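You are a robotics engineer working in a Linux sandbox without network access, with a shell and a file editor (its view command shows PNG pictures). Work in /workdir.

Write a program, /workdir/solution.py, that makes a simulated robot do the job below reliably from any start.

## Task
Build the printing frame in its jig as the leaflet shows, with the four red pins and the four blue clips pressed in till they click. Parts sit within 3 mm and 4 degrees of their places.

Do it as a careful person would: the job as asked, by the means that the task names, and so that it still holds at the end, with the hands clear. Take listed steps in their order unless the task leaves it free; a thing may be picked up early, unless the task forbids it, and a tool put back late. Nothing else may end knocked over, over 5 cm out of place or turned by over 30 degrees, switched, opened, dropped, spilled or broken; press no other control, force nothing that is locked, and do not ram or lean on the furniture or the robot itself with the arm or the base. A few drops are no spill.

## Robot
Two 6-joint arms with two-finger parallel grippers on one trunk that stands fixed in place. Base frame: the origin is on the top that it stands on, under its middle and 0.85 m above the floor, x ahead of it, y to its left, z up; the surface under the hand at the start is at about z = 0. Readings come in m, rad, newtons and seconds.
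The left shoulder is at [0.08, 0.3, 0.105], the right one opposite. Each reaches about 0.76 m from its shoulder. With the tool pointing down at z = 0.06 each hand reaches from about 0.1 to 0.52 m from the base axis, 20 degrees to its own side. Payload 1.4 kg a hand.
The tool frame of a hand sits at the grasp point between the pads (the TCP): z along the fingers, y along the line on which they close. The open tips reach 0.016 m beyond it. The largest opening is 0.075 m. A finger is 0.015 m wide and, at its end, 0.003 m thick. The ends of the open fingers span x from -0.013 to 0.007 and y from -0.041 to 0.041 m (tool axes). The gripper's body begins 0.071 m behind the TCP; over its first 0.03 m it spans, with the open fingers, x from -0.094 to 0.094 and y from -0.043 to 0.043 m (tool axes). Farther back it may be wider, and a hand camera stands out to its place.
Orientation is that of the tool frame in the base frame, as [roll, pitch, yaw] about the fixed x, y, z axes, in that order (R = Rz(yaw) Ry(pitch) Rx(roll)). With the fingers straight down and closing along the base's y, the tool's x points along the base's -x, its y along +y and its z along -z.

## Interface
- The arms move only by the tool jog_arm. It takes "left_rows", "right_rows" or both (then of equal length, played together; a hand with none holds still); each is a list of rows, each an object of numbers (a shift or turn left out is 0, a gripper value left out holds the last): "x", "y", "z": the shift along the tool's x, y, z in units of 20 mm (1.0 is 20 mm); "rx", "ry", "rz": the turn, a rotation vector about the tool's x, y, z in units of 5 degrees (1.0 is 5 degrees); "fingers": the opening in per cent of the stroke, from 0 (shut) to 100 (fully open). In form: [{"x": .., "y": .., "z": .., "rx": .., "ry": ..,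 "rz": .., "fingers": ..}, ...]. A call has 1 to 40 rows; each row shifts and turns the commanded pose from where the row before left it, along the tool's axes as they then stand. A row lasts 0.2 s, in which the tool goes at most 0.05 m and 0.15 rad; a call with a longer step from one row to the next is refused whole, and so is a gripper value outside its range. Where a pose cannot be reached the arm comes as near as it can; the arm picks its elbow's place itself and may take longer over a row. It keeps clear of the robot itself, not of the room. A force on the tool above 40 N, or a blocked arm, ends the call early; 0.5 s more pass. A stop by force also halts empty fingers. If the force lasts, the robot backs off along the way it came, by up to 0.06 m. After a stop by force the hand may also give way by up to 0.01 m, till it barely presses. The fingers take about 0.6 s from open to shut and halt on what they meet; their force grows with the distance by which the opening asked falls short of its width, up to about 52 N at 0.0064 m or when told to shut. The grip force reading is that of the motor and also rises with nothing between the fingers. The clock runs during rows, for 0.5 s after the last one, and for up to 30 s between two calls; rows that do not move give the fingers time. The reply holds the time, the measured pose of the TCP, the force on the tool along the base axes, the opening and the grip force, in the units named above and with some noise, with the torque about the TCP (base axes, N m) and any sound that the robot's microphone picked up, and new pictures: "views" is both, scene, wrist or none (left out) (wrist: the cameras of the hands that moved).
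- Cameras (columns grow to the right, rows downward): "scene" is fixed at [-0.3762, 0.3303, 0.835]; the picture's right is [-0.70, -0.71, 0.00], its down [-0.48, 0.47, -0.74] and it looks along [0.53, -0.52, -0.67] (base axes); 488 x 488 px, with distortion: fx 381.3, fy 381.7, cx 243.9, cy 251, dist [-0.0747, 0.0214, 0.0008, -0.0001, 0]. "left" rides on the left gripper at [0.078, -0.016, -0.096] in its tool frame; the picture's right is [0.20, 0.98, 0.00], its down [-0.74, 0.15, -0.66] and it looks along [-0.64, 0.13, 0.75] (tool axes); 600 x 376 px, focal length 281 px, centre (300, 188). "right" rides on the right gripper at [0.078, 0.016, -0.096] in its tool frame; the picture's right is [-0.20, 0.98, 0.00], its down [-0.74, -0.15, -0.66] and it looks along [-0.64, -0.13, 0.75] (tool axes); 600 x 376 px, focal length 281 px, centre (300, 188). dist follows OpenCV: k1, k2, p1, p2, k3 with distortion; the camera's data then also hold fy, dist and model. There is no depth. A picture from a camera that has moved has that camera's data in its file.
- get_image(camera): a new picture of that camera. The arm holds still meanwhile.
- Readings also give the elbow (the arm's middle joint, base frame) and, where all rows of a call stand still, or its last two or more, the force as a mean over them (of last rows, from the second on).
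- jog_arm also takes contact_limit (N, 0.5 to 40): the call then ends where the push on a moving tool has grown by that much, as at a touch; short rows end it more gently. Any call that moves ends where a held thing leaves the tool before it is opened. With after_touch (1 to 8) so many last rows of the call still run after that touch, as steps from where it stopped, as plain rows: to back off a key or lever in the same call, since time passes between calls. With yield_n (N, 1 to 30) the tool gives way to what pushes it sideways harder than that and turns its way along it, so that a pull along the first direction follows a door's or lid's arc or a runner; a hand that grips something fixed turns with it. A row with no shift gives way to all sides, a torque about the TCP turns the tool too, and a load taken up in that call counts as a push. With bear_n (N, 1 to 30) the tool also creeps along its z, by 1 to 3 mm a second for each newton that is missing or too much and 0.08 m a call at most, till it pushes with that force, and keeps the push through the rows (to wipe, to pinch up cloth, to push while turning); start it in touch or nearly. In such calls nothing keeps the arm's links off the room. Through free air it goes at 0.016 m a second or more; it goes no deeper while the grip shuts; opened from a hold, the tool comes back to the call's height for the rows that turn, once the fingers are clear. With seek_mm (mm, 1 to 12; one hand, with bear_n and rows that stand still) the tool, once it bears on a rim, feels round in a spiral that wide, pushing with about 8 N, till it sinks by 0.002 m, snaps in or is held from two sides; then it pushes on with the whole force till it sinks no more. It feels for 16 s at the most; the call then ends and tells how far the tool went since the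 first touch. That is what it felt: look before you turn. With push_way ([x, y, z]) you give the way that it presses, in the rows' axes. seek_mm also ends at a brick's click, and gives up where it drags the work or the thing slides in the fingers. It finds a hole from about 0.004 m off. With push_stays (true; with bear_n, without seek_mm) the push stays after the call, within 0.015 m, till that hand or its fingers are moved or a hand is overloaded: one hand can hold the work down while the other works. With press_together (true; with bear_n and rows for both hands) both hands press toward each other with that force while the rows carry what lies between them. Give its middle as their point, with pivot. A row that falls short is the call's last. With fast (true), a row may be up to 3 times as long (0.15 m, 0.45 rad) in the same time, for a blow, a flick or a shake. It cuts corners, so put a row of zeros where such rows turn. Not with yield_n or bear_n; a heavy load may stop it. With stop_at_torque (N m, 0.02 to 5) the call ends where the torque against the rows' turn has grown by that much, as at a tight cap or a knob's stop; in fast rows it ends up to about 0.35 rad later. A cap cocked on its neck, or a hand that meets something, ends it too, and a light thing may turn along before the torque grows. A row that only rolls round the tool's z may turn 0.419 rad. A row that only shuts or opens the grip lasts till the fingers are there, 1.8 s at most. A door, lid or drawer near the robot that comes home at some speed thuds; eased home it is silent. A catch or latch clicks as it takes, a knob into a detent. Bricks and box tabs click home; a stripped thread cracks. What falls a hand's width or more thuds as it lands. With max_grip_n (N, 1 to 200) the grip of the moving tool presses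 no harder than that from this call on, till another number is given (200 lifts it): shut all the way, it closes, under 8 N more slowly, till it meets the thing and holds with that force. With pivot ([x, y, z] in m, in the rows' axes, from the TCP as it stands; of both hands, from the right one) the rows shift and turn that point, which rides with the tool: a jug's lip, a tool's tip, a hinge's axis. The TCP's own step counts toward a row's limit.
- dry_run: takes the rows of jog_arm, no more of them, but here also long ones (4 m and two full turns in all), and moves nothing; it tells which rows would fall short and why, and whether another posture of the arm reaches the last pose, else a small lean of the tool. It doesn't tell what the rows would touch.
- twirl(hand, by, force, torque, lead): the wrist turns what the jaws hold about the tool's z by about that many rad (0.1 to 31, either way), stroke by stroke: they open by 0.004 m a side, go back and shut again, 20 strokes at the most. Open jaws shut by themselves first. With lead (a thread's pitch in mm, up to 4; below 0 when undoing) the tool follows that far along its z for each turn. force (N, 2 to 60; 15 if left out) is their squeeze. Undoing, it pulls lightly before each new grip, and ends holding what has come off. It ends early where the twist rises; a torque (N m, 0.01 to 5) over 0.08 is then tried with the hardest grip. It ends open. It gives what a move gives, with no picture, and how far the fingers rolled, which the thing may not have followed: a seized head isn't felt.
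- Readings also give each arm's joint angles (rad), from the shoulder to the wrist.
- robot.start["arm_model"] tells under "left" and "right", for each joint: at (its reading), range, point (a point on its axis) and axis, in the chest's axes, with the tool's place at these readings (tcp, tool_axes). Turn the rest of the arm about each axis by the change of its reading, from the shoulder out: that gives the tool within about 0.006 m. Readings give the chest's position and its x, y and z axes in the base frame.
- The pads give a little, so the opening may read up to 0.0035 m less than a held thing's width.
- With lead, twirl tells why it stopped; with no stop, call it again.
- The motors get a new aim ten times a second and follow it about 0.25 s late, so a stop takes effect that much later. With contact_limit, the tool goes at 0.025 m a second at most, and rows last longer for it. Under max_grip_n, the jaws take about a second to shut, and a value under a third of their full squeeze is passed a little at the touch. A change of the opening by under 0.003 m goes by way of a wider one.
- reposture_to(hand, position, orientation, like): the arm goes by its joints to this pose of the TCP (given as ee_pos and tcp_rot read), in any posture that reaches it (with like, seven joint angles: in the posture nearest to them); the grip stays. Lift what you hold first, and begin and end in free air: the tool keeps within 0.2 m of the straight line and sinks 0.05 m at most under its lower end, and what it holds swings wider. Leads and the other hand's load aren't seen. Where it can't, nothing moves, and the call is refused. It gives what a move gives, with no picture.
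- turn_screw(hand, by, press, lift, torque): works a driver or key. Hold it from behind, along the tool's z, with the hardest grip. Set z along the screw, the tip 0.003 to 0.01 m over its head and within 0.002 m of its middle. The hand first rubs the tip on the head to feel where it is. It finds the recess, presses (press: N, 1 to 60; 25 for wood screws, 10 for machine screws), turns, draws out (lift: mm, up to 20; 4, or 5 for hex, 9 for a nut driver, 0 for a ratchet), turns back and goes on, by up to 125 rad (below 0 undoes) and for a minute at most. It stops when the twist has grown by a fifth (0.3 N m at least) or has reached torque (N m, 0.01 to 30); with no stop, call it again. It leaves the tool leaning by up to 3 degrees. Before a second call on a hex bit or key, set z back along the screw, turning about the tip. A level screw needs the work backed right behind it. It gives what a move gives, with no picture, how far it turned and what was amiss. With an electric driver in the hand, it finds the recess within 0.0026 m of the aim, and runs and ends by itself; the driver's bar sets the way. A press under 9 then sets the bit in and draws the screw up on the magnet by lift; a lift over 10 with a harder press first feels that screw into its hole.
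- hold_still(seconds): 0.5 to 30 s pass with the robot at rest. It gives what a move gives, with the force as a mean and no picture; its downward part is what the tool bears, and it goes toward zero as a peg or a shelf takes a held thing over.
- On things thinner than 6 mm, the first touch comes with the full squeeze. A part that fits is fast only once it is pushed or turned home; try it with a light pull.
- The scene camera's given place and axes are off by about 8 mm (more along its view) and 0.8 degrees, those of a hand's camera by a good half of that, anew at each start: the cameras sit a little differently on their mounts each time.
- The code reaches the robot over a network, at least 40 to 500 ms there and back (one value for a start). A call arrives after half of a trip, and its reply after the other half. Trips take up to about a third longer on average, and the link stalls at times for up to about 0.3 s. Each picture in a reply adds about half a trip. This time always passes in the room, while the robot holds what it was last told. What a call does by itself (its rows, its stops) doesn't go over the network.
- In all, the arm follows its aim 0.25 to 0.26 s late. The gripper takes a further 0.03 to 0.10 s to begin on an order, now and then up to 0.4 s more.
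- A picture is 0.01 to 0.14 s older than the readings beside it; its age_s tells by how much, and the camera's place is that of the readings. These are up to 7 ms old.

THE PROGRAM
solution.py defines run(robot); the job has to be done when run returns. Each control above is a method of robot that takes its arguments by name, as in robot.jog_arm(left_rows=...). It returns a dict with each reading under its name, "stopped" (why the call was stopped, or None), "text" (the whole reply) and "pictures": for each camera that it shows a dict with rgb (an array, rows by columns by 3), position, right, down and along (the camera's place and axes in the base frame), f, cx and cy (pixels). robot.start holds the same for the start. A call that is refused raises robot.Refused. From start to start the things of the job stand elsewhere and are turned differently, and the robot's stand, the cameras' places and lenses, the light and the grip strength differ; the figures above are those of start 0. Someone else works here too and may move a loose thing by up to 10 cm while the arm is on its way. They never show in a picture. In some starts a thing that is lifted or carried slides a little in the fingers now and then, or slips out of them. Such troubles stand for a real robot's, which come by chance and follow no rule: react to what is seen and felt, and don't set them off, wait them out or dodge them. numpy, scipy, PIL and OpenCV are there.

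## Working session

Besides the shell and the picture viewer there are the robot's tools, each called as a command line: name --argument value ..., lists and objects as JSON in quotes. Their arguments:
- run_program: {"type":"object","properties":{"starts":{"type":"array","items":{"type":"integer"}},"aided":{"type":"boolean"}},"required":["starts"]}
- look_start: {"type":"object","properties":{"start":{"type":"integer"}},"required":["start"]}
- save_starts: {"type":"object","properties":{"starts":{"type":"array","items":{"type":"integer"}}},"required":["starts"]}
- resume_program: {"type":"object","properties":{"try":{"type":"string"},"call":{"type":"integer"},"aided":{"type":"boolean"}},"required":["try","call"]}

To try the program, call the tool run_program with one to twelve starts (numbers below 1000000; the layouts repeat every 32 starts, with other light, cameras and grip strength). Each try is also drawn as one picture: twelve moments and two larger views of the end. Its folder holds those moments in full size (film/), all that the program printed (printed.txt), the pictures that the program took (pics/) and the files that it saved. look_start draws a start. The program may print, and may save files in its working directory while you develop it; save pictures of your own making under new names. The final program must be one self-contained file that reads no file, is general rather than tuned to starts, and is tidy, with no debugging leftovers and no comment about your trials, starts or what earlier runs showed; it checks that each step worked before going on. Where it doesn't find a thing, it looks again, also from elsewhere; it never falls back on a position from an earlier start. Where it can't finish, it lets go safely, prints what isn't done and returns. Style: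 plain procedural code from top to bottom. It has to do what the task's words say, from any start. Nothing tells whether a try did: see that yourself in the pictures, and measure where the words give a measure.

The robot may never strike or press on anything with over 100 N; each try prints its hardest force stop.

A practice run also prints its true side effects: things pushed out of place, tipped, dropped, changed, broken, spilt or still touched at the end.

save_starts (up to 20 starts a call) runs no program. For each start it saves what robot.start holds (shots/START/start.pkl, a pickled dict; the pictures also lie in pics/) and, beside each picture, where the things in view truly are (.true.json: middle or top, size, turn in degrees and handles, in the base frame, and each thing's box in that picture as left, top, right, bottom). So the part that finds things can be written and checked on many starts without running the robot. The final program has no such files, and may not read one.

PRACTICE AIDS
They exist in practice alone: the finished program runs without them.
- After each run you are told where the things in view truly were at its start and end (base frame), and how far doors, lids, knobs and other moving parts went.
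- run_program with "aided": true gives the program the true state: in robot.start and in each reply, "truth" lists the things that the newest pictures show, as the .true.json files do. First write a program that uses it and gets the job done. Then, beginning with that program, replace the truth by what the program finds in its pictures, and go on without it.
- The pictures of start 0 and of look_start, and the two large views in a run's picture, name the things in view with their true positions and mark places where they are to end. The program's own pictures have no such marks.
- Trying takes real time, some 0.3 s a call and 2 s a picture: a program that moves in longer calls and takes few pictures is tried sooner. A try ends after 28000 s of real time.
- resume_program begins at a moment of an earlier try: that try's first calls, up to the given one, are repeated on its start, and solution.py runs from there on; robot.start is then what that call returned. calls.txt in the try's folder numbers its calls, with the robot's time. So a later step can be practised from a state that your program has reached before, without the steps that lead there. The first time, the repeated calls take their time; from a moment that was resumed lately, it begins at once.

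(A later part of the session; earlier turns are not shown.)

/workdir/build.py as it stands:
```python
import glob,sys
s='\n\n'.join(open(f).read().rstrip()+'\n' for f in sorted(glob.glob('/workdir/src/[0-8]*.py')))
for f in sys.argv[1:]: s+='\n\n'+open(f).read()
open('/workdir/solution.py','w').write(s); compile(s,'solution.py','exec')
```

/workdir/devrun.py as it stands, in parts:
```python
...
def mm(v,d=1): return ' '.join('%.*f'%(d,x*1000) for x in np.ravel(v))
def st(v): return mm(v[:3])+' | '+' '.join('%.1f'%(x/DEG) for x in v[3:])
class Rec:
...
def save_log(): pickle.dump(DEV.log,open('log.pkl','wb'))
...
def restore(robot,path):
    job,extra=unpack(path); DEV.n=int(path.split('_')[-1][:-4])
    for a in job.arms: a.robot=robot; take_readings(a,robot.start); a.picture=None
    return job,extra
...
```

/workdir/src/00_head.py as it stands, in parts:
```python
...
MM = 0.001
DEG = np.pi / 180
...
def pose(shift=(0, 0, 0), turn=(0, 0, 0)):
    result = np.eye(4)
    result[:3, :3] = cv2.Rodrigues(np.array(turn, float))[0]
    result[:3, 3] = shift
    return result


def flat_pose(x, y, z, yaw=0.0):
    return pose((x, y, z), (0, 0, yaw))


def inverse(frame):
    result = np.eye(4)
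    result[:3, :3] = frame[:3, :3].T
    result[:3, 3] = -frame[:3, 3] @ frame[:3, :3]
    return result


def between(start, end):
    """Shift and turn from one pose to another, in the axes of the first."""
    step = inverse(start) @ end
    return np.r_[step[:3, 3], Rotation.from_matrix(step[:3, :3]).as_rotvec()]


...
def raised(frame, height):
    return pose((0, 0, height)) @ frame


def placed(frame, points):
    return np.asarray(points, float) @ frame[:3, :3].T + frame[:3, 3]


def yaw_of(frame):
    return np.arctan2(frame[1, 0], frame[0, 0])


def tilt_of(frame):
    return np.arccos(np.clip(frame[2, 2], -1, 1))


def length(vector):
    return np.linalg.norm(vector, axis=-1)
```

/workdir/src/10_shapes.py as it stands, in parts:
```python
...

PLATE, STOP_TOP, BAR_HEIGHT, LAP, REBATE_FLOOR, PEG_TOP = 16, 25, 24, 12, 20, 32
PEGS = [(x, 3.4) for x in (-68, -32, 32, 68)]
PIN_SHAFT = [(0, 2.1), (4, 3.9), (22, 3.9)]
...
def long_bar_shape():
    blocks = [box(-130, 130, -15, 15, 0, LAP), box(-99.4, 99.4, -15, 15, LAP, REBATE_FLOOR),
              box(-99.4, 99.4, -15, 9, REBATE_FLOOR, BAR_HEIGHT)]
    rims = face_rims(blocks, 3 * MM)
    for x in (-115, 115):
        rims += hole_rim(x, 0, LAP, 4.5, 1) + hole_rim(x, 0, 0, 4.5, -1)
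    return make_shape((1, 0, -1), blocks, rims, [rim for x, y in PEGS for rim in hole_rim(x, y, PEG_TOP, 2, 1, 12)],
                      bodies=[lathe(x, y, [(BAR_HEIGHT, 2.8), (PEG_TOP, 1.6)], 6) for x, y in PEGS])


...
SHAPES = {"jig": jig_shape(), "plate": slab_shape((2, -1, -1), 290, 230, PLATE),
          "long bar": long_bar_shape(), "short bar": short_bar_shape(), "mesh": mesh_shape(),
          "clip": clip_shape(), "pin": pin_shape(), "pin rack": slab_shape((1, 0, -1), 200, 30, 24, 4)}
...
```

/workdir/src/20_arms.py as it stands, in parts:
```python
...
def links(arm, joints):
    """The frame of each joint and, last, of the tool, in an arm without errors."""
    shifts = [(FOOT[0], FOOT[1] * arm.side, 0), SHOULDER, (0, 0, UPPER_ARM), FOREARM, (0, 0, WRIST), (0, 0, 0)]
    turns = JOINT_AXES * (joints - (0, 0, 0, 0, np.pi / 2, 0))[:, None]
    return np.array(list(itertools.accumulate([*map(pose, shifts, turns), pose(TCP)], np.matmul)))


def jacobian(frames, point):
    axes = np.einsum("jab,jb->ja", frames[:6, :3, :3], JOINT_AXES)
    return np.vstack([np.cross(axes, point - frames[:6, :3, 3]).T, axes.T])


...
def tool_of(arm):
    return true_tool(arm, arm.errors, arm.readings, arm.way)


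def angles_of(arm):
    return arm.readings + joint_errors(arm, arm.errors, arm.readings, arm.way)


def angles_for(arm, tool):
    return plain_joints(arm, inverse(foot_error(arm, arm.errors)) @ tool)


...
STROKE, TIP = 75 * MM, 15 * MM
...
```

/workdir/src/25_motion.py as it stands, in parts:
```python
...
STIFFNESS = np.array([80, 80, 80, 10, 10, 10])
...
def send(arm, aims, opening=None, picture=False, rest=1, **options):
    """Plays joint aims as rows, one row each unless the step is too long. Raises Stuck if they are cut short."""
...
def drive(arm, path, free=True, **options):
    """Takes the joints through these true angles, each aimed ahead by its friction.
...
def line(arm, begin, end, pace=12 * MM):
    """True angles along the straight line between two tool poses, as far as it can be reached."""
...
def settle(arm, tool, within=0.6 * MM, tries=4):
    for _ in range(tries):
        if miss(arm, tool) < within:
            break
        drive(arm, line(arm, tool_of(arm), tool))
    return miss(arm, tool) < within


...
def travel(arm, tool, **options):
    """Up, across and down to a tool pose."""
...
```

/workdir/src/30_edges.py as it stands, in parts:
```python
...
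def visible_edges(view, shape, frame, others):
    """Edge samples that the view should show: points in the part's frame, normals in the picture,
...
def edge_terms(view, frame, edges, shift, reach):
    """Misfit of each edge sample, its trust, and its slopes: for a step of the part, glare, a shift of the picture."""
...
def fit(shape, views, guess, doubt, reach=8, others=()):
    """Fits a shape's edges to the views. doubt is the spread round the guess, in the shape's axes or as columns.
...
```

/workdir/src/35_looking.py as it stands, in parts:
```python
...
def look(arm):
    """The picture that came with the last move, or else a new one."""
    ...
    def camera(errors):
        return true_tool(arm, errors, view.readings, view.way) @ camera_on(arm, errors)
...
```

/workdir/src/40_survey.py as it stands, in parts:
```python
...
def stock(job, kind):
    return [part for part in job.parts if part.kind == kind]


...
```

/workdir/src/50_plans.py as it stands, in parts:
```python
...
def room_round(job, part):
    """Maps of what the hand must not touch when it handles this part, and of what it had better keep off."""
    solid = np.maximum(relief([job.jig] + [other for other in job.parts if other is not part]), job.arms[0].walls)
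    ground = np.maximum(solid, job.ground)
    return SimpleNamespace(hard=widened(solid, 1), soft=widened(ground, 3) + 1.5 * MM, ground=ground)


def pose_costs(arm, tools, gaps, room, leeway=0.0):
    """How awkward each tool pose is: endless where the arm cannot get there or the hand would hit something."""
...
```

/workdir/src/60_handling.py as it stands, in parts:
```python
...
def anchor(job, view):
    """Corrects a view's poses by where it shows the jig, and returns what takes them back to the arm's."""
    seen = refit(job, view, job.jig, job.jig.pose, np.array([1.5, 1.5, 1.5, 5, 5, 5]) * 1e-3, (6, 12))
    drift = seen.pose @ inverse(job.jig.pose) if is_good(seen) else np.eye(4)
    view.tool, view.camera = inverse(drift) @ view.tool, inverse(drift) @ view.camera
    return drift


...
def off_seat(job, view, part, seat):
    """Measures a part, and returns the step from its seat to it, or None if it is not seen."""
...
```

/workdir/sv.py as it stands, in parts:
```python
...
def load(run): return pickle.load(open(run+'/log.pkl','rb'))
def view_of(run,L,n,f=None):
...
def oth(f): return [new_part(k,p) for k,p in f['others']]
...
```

```bash
cd /workdir && export OMP_NUM_THREADS=1 && for s in 0 12; do grep -v " drive\|  jig" runs/016_start$s/trace.txt | tail -9 | cut -c1-120; done; echo; grep -v " drive\|  jig\|found\|fit jig\|grip gap" runs/016_start1/trace.txt | cut -c1-110 | awk 'NR>3' | grep -v "fit long\|fit short" | head -90
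```

```text
111 426s   fit jig pic 111 q0.96/80 -0.8 -0.2 -0.5 | -0.2 0.1 0.0
111 426s   fit long bar pic 111 q0.87/218 -0.2 0.1 0.1 | 1.8 -0.0 0.0
111 426s off_seat long bar -0.0 0.9 -0.1 | 1.7 -0.1 0.1
111 426s CHECKPOINT long bar
111 426s plan long bar 276 -457 23 tilt 1 right cost 0.6 g 36 tooltilt 1 open 46 1
113 437s   fit long bar pic 113 q0.90/226 -2.9 1.0 -1.6 | 1.4 0.4 0.2
113 437s plan long bar 275 -460 22 tilt 2 right cost 0.6 g 36 tooltilt 2 open 46 1
117 445s   fit long bar pic 117 q0.56/116 -0.5 0.8 -0.5 | 2.3 0.6 0.1
117 445s STUCK the long bar is not seen in the fingers
85 376s   fit jig pic 85 q0.95/84 0.0 -0.6 -0.3 | -0.1 0.0 -0.1
85 376s   fit long bar pic 85 q0.80/202 -0.1 0.9 0.1 | 2.5 0.3 -0.2
85 376s off_seat long bar -1.1 1.6 -0.2 | 2.9 0.2 0.2
85 376s CHECKPOINT long bar
85 376s plan long bar 265 -466 23 tilt 0 right cost 0.5 g 36 tooltilt 0 open 46 1
87 387s   fit long bar pic 87 q0.84/223 -2.2 0.6 -0.9 | 2.4 0.3 0.2
87 387s plan long bar 265 -468 22 tilt 3 right cost 0.5 g 36 tooltilt 3 open 46 1
93 397s   fit long bar pic 93 q0.58/122 -0.2 1.1 -0.7 | 1.6 0.1 0.3
93 397s STUCK the long bar is not seen in the fingers

51 306s plan long bar 184 -365 24 tilt 0 right cost 0.8 g 0 tooltilt 0 open 46 1
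53 342s plan long bar 185 -366 24 tilt 0 right cost 0.8 g 0 tooltilt 0 open 46 1
60 363s   togo 0.4 3.1 -27.7 | 2.41 0.35 -0.13
65 369s   togo -0.6 -0.4 -14.3 | -0.03 0.20 -0.12
70 375s   togo -0.2 0.1 -12.2 | -0.58 -0.16 -0.07
75 381s   togo 1.6 0.5 -11.5 | 1.03 -0.25 0.08
80 387s   togo -0.9 -0.2 -12.4 | -0.48 0.10 -0.14
83 393s off_seat long bar -0.3 1.8 0.1 | 1.8 0.2 -0.1
83 393s CHECKPOINT long bar
83 393s plan long bar 235 -367 23 tilt 1 right cost 0.5 g 36 tooltilt 1 open 46 1
85 404s plan long bar 235 -369 22 tilt 3 right cost 0.5 g 36 tooltilt 3 open 46 1
93 427s   togo 0.2 1.0 -31.6 | 2.76 0.20 -0.13
98 433s   togo -0.2 -1.0 -14.1 | 0.44 0.08 -0.29
103 440s   togo 0.0 0.8 -12.7 | 0.44 -0.07 0.03
108 446s   togo 0.5 -0.8 -14.5 | -0.20 0.24 -0.08
113 452s   togo 0.4 -0.1 -13.7 | 0.20 0.35 -0.29
115 457s   togo 1.1 -0.9 -16.4 | -0.09 -0.26 -0.17
120 463s   togo -0.1 -0.0 -13.8 | -0.15 0.04 -0.26
125 470s   togo -0.5 0.1 -13.2 | 0.36 0.12 0.21
130 476s   togo -0.1 0.1 -12.9 | -0.03 0.07 -0.07
132 480s   togo 1.1 0.7 -17.6 | 0.19 -0.45 0.07
137 486s   togo -0.2 -0.5 -14.0 | -0.06 0.21 0.21
142 493s   togo -0.3 -0.0 -12.6 | -0.13 -0.22 -0.16
147 499s   togo 0.6 -0.6 -11.7 | 0.23 0.22 0.18
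152 505s   togo -0.1 -0.6 -13.6 | -0.10 0.07 -0.05
155 511s off_seat long bar -0.1 0.3 -1.2 | 1.3 0.2 0.1
155 511s CHECKPOINT long bar
155 511s plan short bar 440 -329 19 tilt 1 right cost 0.4 g 0 tooltilt 1 open 46 1
156 518s plan short bar 440 -329 19 tilt 3 right cost 0.4 g 0 tooltilt 3 open 46 1
163 534s   togo -0.1 1.5 -33.3 | -0.54 0.43 -0.14
168 541s   togo -0.8 -0.1 -16.2 | 0.11 0.14 -0.23
173 546s   togo 0.4 0.8 -15.1 | 0.13 -0.09 -0.13
178 552s   togo 0.0 0.4 -15.5 | -0.14 -0.01 -0.06
180 557s   togo -0.0 -0.5 -21.1 | 1.26 -1.59 0.76
185 563s   togo 0.8 -0.2 -15.9 | 0.37 -0.03 0.26
190 569s   togo -1.1 0.1 -16.9 | 0.08 0.05 0.26
193 572s   togo 0.9 0.3 -15.4 | 0.12 -0.12 -0.02
198 578s   togo -0.8 -0.8 -16.3 | -0.06 0.05 -0.12
200 583s   togo -0.2 1.0 -20.9 | 0.05 -0.31 -0.16
205 589s   togo 0.2 -0.1 -16.6 | -0.02 0.05 -0.10
209 597s off_seat short bar 0.5 0.3 -0.0 | 3.4 0.2 -0.2
209 597s CHECKPOINT short bar
209 597s plan short bar 393 -270 19 tilt 0 right cost 0.7 g 36 tooltilt 0 open 46 1
210 600s plan short bar 393 -270 20 tilt 1 right cost 0.7 g 36 tooltilt 1 open 46 1
216 617s   togo 1.3 0.7 -32.0 | -0.68 -0.31 -0.10
221 623s   togo -0.3 -1.4 -17.0 | 0.17 -0.22 0.19
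226 629s   togo -0.1 -0.3 -17.9 | 0.42 0.16 0.21
231 635s   togo 1.5 0.7 -15.0 | -0.03 -0.06 0.18
236 641s   togo -0.0 -0.6 -16.0 | -0.05 -0.20 -0.20
238 645s   togo -0.1 0.2 -18.4 | -0.32 0.66 0.16
243 651s   togo -0.6 -0.2 -15.5 | 0.23 0.20 -0.22
248 657s   togo 0.3 0.7 -16.0 | 0.09 -0.04 0.20
253 663s   togo -0.1 -0.6 -17.3 | 0.30 0.05 0.15
258 669s   togo 0.8 0.1 -16.3 | 0.07 -0.05 0.11
260 673s   togo -1.1 -0.9 -22.6 | -0.04 0.21 -0.13
265 679s   togo 1.1 1.0 -14.9 | -0.11 -0.08 0.12
270 685s   togo -1.0 1.1 -15.4 | -0.18 0.12 0.32
275 691s   togo -0.1 0.0 -16.2 | 0.21 -0.13 0.14
279 699s off_seat short bar -0.9 -1.5 7.1 | -0.1 3.9 0.8
279 699s CHECKPOINT short bar
291 774s plan pin 169 186 14 tilt 0 right cost 1.3 g 160 tooltilt 20 open 34 18
294 793s   fit pin pic 294 q0.91/42 -0.1 -0.4 1.7 | 0.7 0.4 0.2
294 793s plan pin 169 185 16 tilt 0 right cost 1.3 g 160 tooltilt 20 open 34 18
300 803s   fit pin pic 300 q1.00/34 0.4 2.0 0.3 | 2.8 -0.1 -0.2
301 812s   fit pin pic 301 q1.00/33 -0.1 0.2 -0.2 | -0.0 -0.1 0.0
301 812s   togo -1.4 0.4 -36.0 | -0.28 -0.25 -0.03
306 818s   fit pin pic 306 q0.96/33 0.1 -0.5 0.3 | -0.5 0.0 -0.0
306 818s   togo 0.7 -0.0 -18.7 | 0.36 -0.35 -0.29
311 824s   fit pin pic 311 q1.00/33 -0.1 0.2 -0.2 | 0.1 0.1 -0.0
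311 824s   togo -0.5 1.0 -19.6 | -0.17 0.11 -0.18
315 829s   fit pin pic 315 q1.00/34 -0.0 -0.1 0.0 | -0.2 0.1 -0.0
315 829s   togo 0.0 0.4 -19.5 | -0.06 -0.03 -0.15
318 836s   fit pin pic 318 q0.91/30 -0.2 -0.1 0.9 | 0.1 0.1 0.0
318 836s off_seat pin -2.2 0.1 7.3 | -0.0 0.2 0.1
318 836s CHECKPOINT pin
```

```bash
cd /workdir && export OMP_NUM_THREADS=1 && python3 sv.py -1.5 016_start0 111,117 016_start1 279,260
```

```text
(no output)
```

View /workdir/v/a.png

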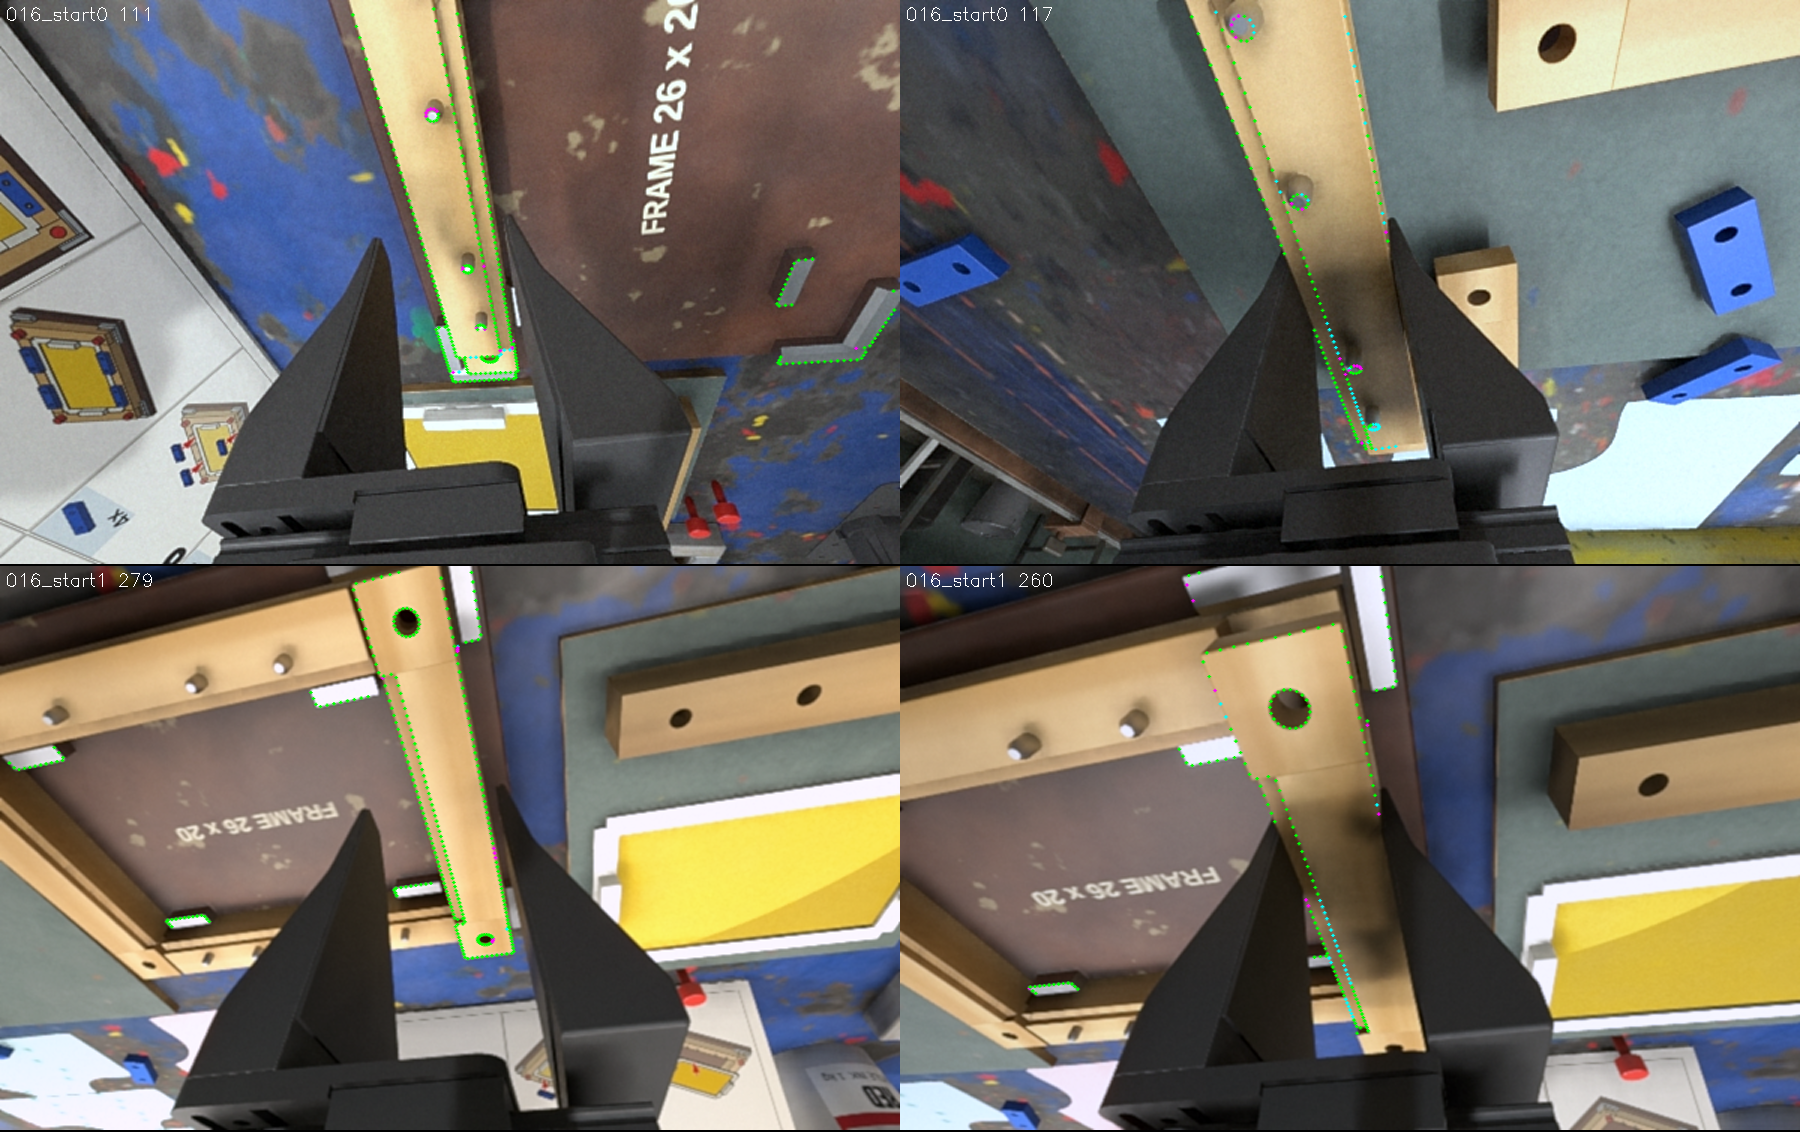

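```bash
cd /workdir && export OMP_NUM_THREADS=1 && cat > t14.py <<'E'
# bundle: offsets of edge groups of a shape, from views in which its roll/pitch are known
from sv import *
import collections
kind=sys.argv[1]; sh=SHAPES[kind]; terms=[]; gid={}
def group(p,across):
    x,y,z=np.round(p/MM,1)
    if kind=='long bar' and z>31: return ('peg',)
    if 'bar' in kind and abs(abs(x)-(115 if kind=='long bar' else 85))<5 and abs(y)<5: return ('hole',z)
    return ('end',abs(x),z) if across else ('side',y,z)
for run in sys.argv[2:]:
    L=load(run); last={}
    for e in L:
        if e[0]=='fit' and e[3]['kind']==kind and e[3]['q']>.5: last[e[1]]=e[3]
    seen=0
    for n,f in last.items():
        v=view_of(run,L,n,f); held=v.gap<.035 and v.gap>.02; P=f['pose']; c=placed(P,sh.middle)
        if held:
            seen+=1
            if seen%5!=1: continue
            y=v.tool[:3,1]*np.sign(v.tool[:3,1]@P[:3,1]); x=P[:3,0]-y*(y@P[:3,0]); x/=length(x); G=np.eye(4); G[:3,:3]=np.c_[x,y,np.cross(x,y)]; d=np.r_[2e-3,1e-3,2e-3,.002,.05,.01]
        else:
            if abs(np.arcsin(P[2,0]))>.02 or tilt_of(P)>.08: continue
            G=flat_pose(0,0,0,yaw_of(P)); d=np.r_[2e-3,2e-3,1.5e-3,.003,.003,.02]
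        G[:3,3]=c-G[:3,:3]@sh.middle
        s=fit(sh,[v],G,d,3,oth(f)); E=visible_edges(v,sh,s.pose,oth(f)); m,t,sl,nn=edge_terms(v,s.pose,E,np.zeros(2),2.5)
        gs=[group(p,a) for p,a in zip(E[0],E[3])]
        for g in gs: gid.setdefault(g,len(gid))
        terms.append((m,t,sl,E[0],gs,d,between(s.pose,G)))
        print(run[5:],n,'held' if held else 'lies','side %+.0f'%(placed(inverse(s.pose),v.camera[:3,3])[1]/MM),'q %.2f -> %.2f'%(f['q'],s.quality),'roll was %.1f'%(between(G,P)[3]/DEG))
N=len(terms)*7+len(gid)*4; x=np.zeros(N); cnt=collections.Counter()
for sc in (2,1,.6,.5,.5):
    H=np.zeros((N,N)); b=np.zeros(N); o=len(terms)*7
    for k,(m,t,sl,P,gs,d,back) in enumerate(terms):
        A=np.zeros((len(m),N)); A[:,7*k:7*k+7]=sl
        for i,g in enumerate(gs):
            j=o+4*gid[g]; A[i,j:j+3]=sl[i,:3]*(np.sign(P[i,0]),1,1)
            if len(g)<3:
                cx=np.array([min((-115,115,-85,85,-68,-32,32,68),key=lambda c:abs(c-P[i,0]/MM)),PEGS[0][1] if g[0]=='peg' else 0])*MM; r=P[i,:2]-cx; A[i,j+3]=sl[i,:2]@r/length(r)
            if sc==2: cnt[g]+=t[i]
        w=t/(1+((m-A@x)/sc)**2)**2/.5**2; H+=A.T@(A*w[:,None]); b+=A.T@(w*m)
        H[range(7*k,7*k+7),range(7*k,7*k+7)]+=1/np.r_[d,.3]**2; b[7*k:7*k+6]+=back/d**2
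    for g,j in gid.items():
        fixed=g[0]=='side' and abs(g[1])==15 and g[2] in(0,24)
        H[range(o+4*j,o+4*j+4),range(o+4*j,o+4*j+4)]+=1/(.05e-3 if fixed else 1e-3)**2
    x=np.linalg.solve(H,b)
sd=np.sqrt(np.diag(np.linalg.inv(H)))
for g,j in sorted(gid.items()):
    if cnt[g]>15: print(*g,int(cnt[g]),(x[o+4*j:o+4*j+4]/MM).round(2),(sd[o+4*j:o+4*j+4]/MM).round(1))
E
python3 t14.py "long bar" runs/016_start{0,1,12} runs/013_start{35,45,49,54,61} | tail -50
```

```text
016_start0 58 lies side +18 q 0.82 -> 0.81 roll was 1.1
016_start0 64 held side +18 q 0.69 -> 0.68 roll was 1.7
016_start0 86 held side +18 q 0.76 -> 0.63 roll was 4.2
016_start0 108 held side +18 q 0.75 -> 0.64 roll was 4.1
016_start0 111 lies side +29 q 0.87 -> 0.85 roll was 1.7
016_start0 113 lies side -21 q 0.90 -> 0.88 roll was 2.3
016_start1 53 lies side +20 q 0.81 -> 0.79 roll was 0.4
016_start1 58 held side +21 q 0.66 -> 0.67 roll was -0.0
016_start1 80 held side +21 q 0.76 -> 0.72 roll was 1.7
016_start1 83 lies side +25 q 0.87 -> 0.82 roll was 1.8
016_start1 85 lies side -23 q 0.82 -> 0.84 roll was 2.6
016_start1 108 held side -22 q 0.69 -> 0.69 roll was -0.8
016_start1 130 held side -22 q 0.69 -> 0.69 roll was -0.5
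016_start1 152 held side -22 q 0.71 -> 0.70 roll was -0.4
016_start1 155 lies side -22 q 0.84 -> 0.85 roll was 1.3
016_start12 56 lies side +22 q 0.84 -> 0.79 roll was 2.3
016_start12 62 held side +20 q 0.66 -> 0.65 roll was 2.1
016_start12 82 held side +20 q 0.72 -> 0.71 roll was 2.7
016_start12 85 lies side +26 q 0.80 -> 0.78 roll was 2.9
016_start12 87 lies side -19 q 0.84 -> 0.83 roll was 2.8
013_start35 82 lies side -17 q 0.90 -> 0.87 roll was 2.1
013_start35 104 lies side -20 q 0.73 -> 0.70 roll was 4.1
013_start45 74 lies side -19 q 0.84 -> 0.87 roll was 2.8
013_start49 86 lies side +17 q 0.84 -> 0.79 roll was 0.2
013_start54 81 lies side -20 q 0.85 -> 0.86 roll was 3.2
013_start61 100 lies side -19 q 0.84 -> 0.79 roll was 3.9
013_start61 105 lies side -19 q 0.84 -> 0.83 roll was 3.3
end 99.4 24.0 91 [0.19 0.   0.35 0.  ] [0.6 1.  0.5 1. ]
end 130.0 12.0 195 [0.43 0.   0.38 0.  ] [0.6 1.  0.4 1. ]
hole 12.0 185 [-0.12  0.09  0.87 -0.12] [0.5 0.1 0.4 0.1]
peg 1004 [-0.27 -0.12  0.88 -0.22] [0.1 0.1 0.1 0. ]
side -15.0 12.0 141 [0.   0.16 1.01 0.  ] [1.  0.1 0.3 1. ]
side -15.0 24.0 1257 [-0.   -0.01 -0.01  0.  ] [0. 0. 0. 0.]
side 9.0 24.0 1161 [-0.   -0.24  0.08  0.  ] [1.  0.1 0.1 1. ]
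side 15.0 12.0 155 [-0.    0.16  0.17  0.  ] [1.  0.1 0.3 1. ]
side 15.0 20.0 1168 [-0.    0.17 -0.04  0.  ] [1.  0.1 0.2 1. ]
```

```bash
cd /workdir && export OMP_NUM_THREADS=1 && grep "grip gap" runs/016_start1/trace.txt | awk 'NR%7==1' && python3 - <<'E'
p='src/10_shapes.py'; s=open(p).read()
s=s.replace('PEG_TOP = 16, 25, 24, 12, 20, 32','PEG_TOP = 16, 25, 24, 12, 20, 33').replace('(x, 3.4) for','(x, 3.3) for').replace('PEG_TOP, 2, 1, 12','PEG_TOP, 1.8, 1, 12').replace('-15, 9, REBATE','-15, 8.8, REBATE')
open(p,'w').write(s)
E
cat > x5.py <<'E'
def run(robot):
    robot=Rec(robot)
    try:
        job,seats=restore(robot,'/workdir/runs/016_start1/ck_318.pkl'); arm=job.arms[0]
        pin=[p for p in stock(job,'pin') if p.seat][0]; top=placed(pin.pose,(0,0,33*MM))
        C=np.array([flat_pose(*top,sp*DEG)@pose(turn=(0,np.pi+t*DEG,0))@pose((-2*MM,0,-TIP)) for sp in range(0,360,15) for t in (0,8,-8,16,-16)])
        c=pose_costs(arm,C,0.,room_round(job,pin)); tool=C[c.argmin()]; print('tilt',180-tilt_of(tool)/DEG,angles_for(arm,tool))
        travel(arm,raised(tool,.02),opening=0,picture=True); v=look(arm); s=off_seat(job,v,pin,pin.seat); print(st(s))
        d=anchor(job,v); settle(arm,raised(tool,.008))
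        drive(arm,line(arm,tool_of(arm),raised(tool,-.002),3*MM),free=False); base=arm.aim.copy(); z0=tool_of(arm)[:3,3]; print('touch',mm(z0-tool[:3,3]))
        for F in (2,4,6,9,12,15,18,21,24,27,30):
            fr=links(arm,angles_of(arm)); J=jacobian(fr,placed(fr[-1],(2*MM,0,TIP)))
            send(arm,[base-J[2]*F/STIFFNESS],rest=2,picture=F in(12,30))
            print(F,mm(tool_of(arm)[:3,3]-z0),arm.reply['right_force'],[l for l in arm.reply['text'].split('\n') if not l.startswith(('t:','left_','right','chest'))],set(arm.reply)-set(robot.start))
        send(arm,list(np.linspace(arm.aim,base,4)[1:])); print('off',mm(tool_of(arm)[:3,3]-z0))
        drive(arm,line(arm,tool_of(arm),raised(tool,.025)),picture=True); print(st(off_seat(job,look(arm),pin,pin.seat)))
    except Stuck as e: print('STUCK',e)
    finally: save_log()
E
python3 build.py devrun.py x5.py
```

```text
58 351s   grip gap 29.6 mid 1.5 -0.2 4.8
93 427s   grip gap 29.6 mid 0.7 -0.7 3.6
125 470s   grip gap 29.6 mid 1.3 -0.6 3.4
162 529s   grip gap 29.2 mid -42.6 0.1 7.4
190 569s   grip gap 29.2 mid -42.8 0.5 7.5
221 623s   grip gap 29.2 mid -43.5 -0.6 9.8
253 663s   grip gap 29.2 mid -43.5 -0.2 9.3
301 812s   grip gap 16.6 mid 0.8 -0.9 22.4
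```

resume_program --try "016_start1" --call 318 --aided true

```text
start 1: the program ran to its end; ended at 863 s after 19 calls; force stops 0; side effects: none; picture: runs/017_start1/film.png
truly, at the start (base frame, m): long frame bar middle [0.197, -0.364, 0.024], turned -93.0 degrees; short frame bar middle [0.405, -0.269, 0.02], turned 177.0 degrees; long frame bar middle [0.248, -0.366, 0.024], turned 87.0 degrees; short frame bar middle [0.452, -0.327, 0.02], turned 4.0 degrees; yellow mesh panel middle [0.427, 0.245, 0.016], turned -90.0 degrees; red corner pin middle [0.215, 0.338, 0.017], turned -152.0 degrees; blue mesh clip middle [0.532, -0.498, 0.009], turned 11.0 degrees; red corner pin middle [0.225, 0.214, 0.017], turned -35.0 degrees; blue mesh clip middle [0.343, -0.451, 0.013], turned -8.0 degrees; red corner pin middle [0.18, 0.184, 0.017], turned -108.0 degrees; red corner pin middle [0.529, 0.213, 0.017], turned 54.0 degrees; blue mesh clip middle [0.624, -0.369, 0.005], turned -26.0 degrees; mesh panel board middle [0.387, 0.245, 0.016], turned -90.0 degrees; front panel of the first station middle [0.127, -0.682, 0.0], its own corners [[0.088, -0.524, 0.0], [0.084, -0.825, 0.0], [0.19, -0.849, 0.0], [0.202, -0.53, 0.0]], 100% lying open; middle panel of the first station middle [0.29, -0.697, 0.0], its own corners [[0.25, -0.541, 0.0], [0.247, -0.84, 0.0], [0.351, -0.86, 0.0], [0.364, -0.55, 0.0]], 100% lying open; back panel of the first station middle [0.446, -0.701, 0.0], its own corners [[0.406, -0.548, 0.0], [0.403, -0.844, 0.0], [0.508, -0.861, 0.0], [0.517, -0.557, 0.0]], 100% lying open
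truly, at the end (base frame, m): long frame bar middle [0.397, -0.051, 0.032], turned 90.0 degrees; short frame bar middle [0.311, 0.065, 0.028], turned 180.0 degrees; long frame bar middle [0.226, -0.051, 0.032], turned -90.0 degrees; short frame bar middle [0.312, -0.166, 0.028], turned 0.0 degrees; yellow mesh panel middle [0.427, 0.245, 0.016], turned -90.0 degrees; red corner pin middle [0.215, 0.338, 0.017], turned -152.0 degrees; blue mesh clip middle [0.532, -0.498, 0.009], turned 11.0 degrees; red corner pin middle [0.225, 0.214, 0.017], turned -35.0 degrees; blue mesh clip middle [0.343, -0.451, 0.013], turned -8.0 degrees; red corner pin middle [0.397, -0.166, 0.035], turned 133.0 degrees; blue mesh clip middle [0.464, -0.431, 0.013], turned 164.0 degrees; blue mesh clip middle [0.624, -0.369, 0.005], turned -26.0 degrees; frame jig middle [0.312, -0.05, 0.013], turned -90.0 degrees; small squeegee middle [0.237, 0.57, 0.034], turned -90.0 degrees; frame bar board middle [0.336, -0.37, 0.004], turned -93.0 degrees; fabric panel middle [0.67, -0.242, 0.0], its own corners [[0.527, -0.289, 0.0], [0.816, -0.279, 0.0], [0.812, -0.169, 0.0], [0.523, -0.179, 0.0]], 100% lying open
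tilt 8.000000000000028 [0.3743 0.3703 1.581  1.0628 1.5608 0.1122]
-2.1 -0.2 7.8 | 0.2 0.2 0.0
touch -0.7 -1.2 2.1
2 -0.2 -0.3 -0.5 [0.1, 1.0, 8.2] [] {'right_mean force', 'left_mean force'}
4 -0.9 -0.7 -1.2 [0.6, 0.6, 10.7] [] {'right_mean force', 'left_mean force'}
6 -1.1 -0.8 -1.6 [0.2, 0.9, 11.7] [] {'right_mean force', 'left_mean force'}
9 -1.5 -0.9 -2.7 [-1.9, 0.5, 12.1] [] {'right_mean force', 'left_mean force'}
12 -2.5 -1.3 -3.9 [-0.5, 1.2, 16.7] [] {'right_mean force', 'left_mean force'}
15 -2.7 -1.3 -4.4 [-1.1, 0.3, 18.0] [] {'right_mean force', 'left_mean force'}
18 -2.8 -1.5 -5.4 [-0.7, 0.5, 19.8] [] {'right_mean force', 'left_mean force'}
21 -3.1 -1.4 -6.0 [-1.1, 1.8, 22.2] [] {'right_mean force', 'left_mean force'}
24 -2.5 -0.3 -11.7 [-0.9, 1.8, 24.8] ['heard: snap'] {'heard', 'right_mean force', 'left_mean force'}
27 -2.8 -0.5 -12.7 [-2.2, 1.3, 24.8] [] {'right_mean force', 'left_mean force'}
30 -2.9 -0.0 -14.9 [-0.2, 2.0, 29.8] [] {'right_mean force', 'left_mean force'}
off -0.2 0.7 -7.9
-0.9 -1.6 2.4 | 2.1 0.4 0.0
```

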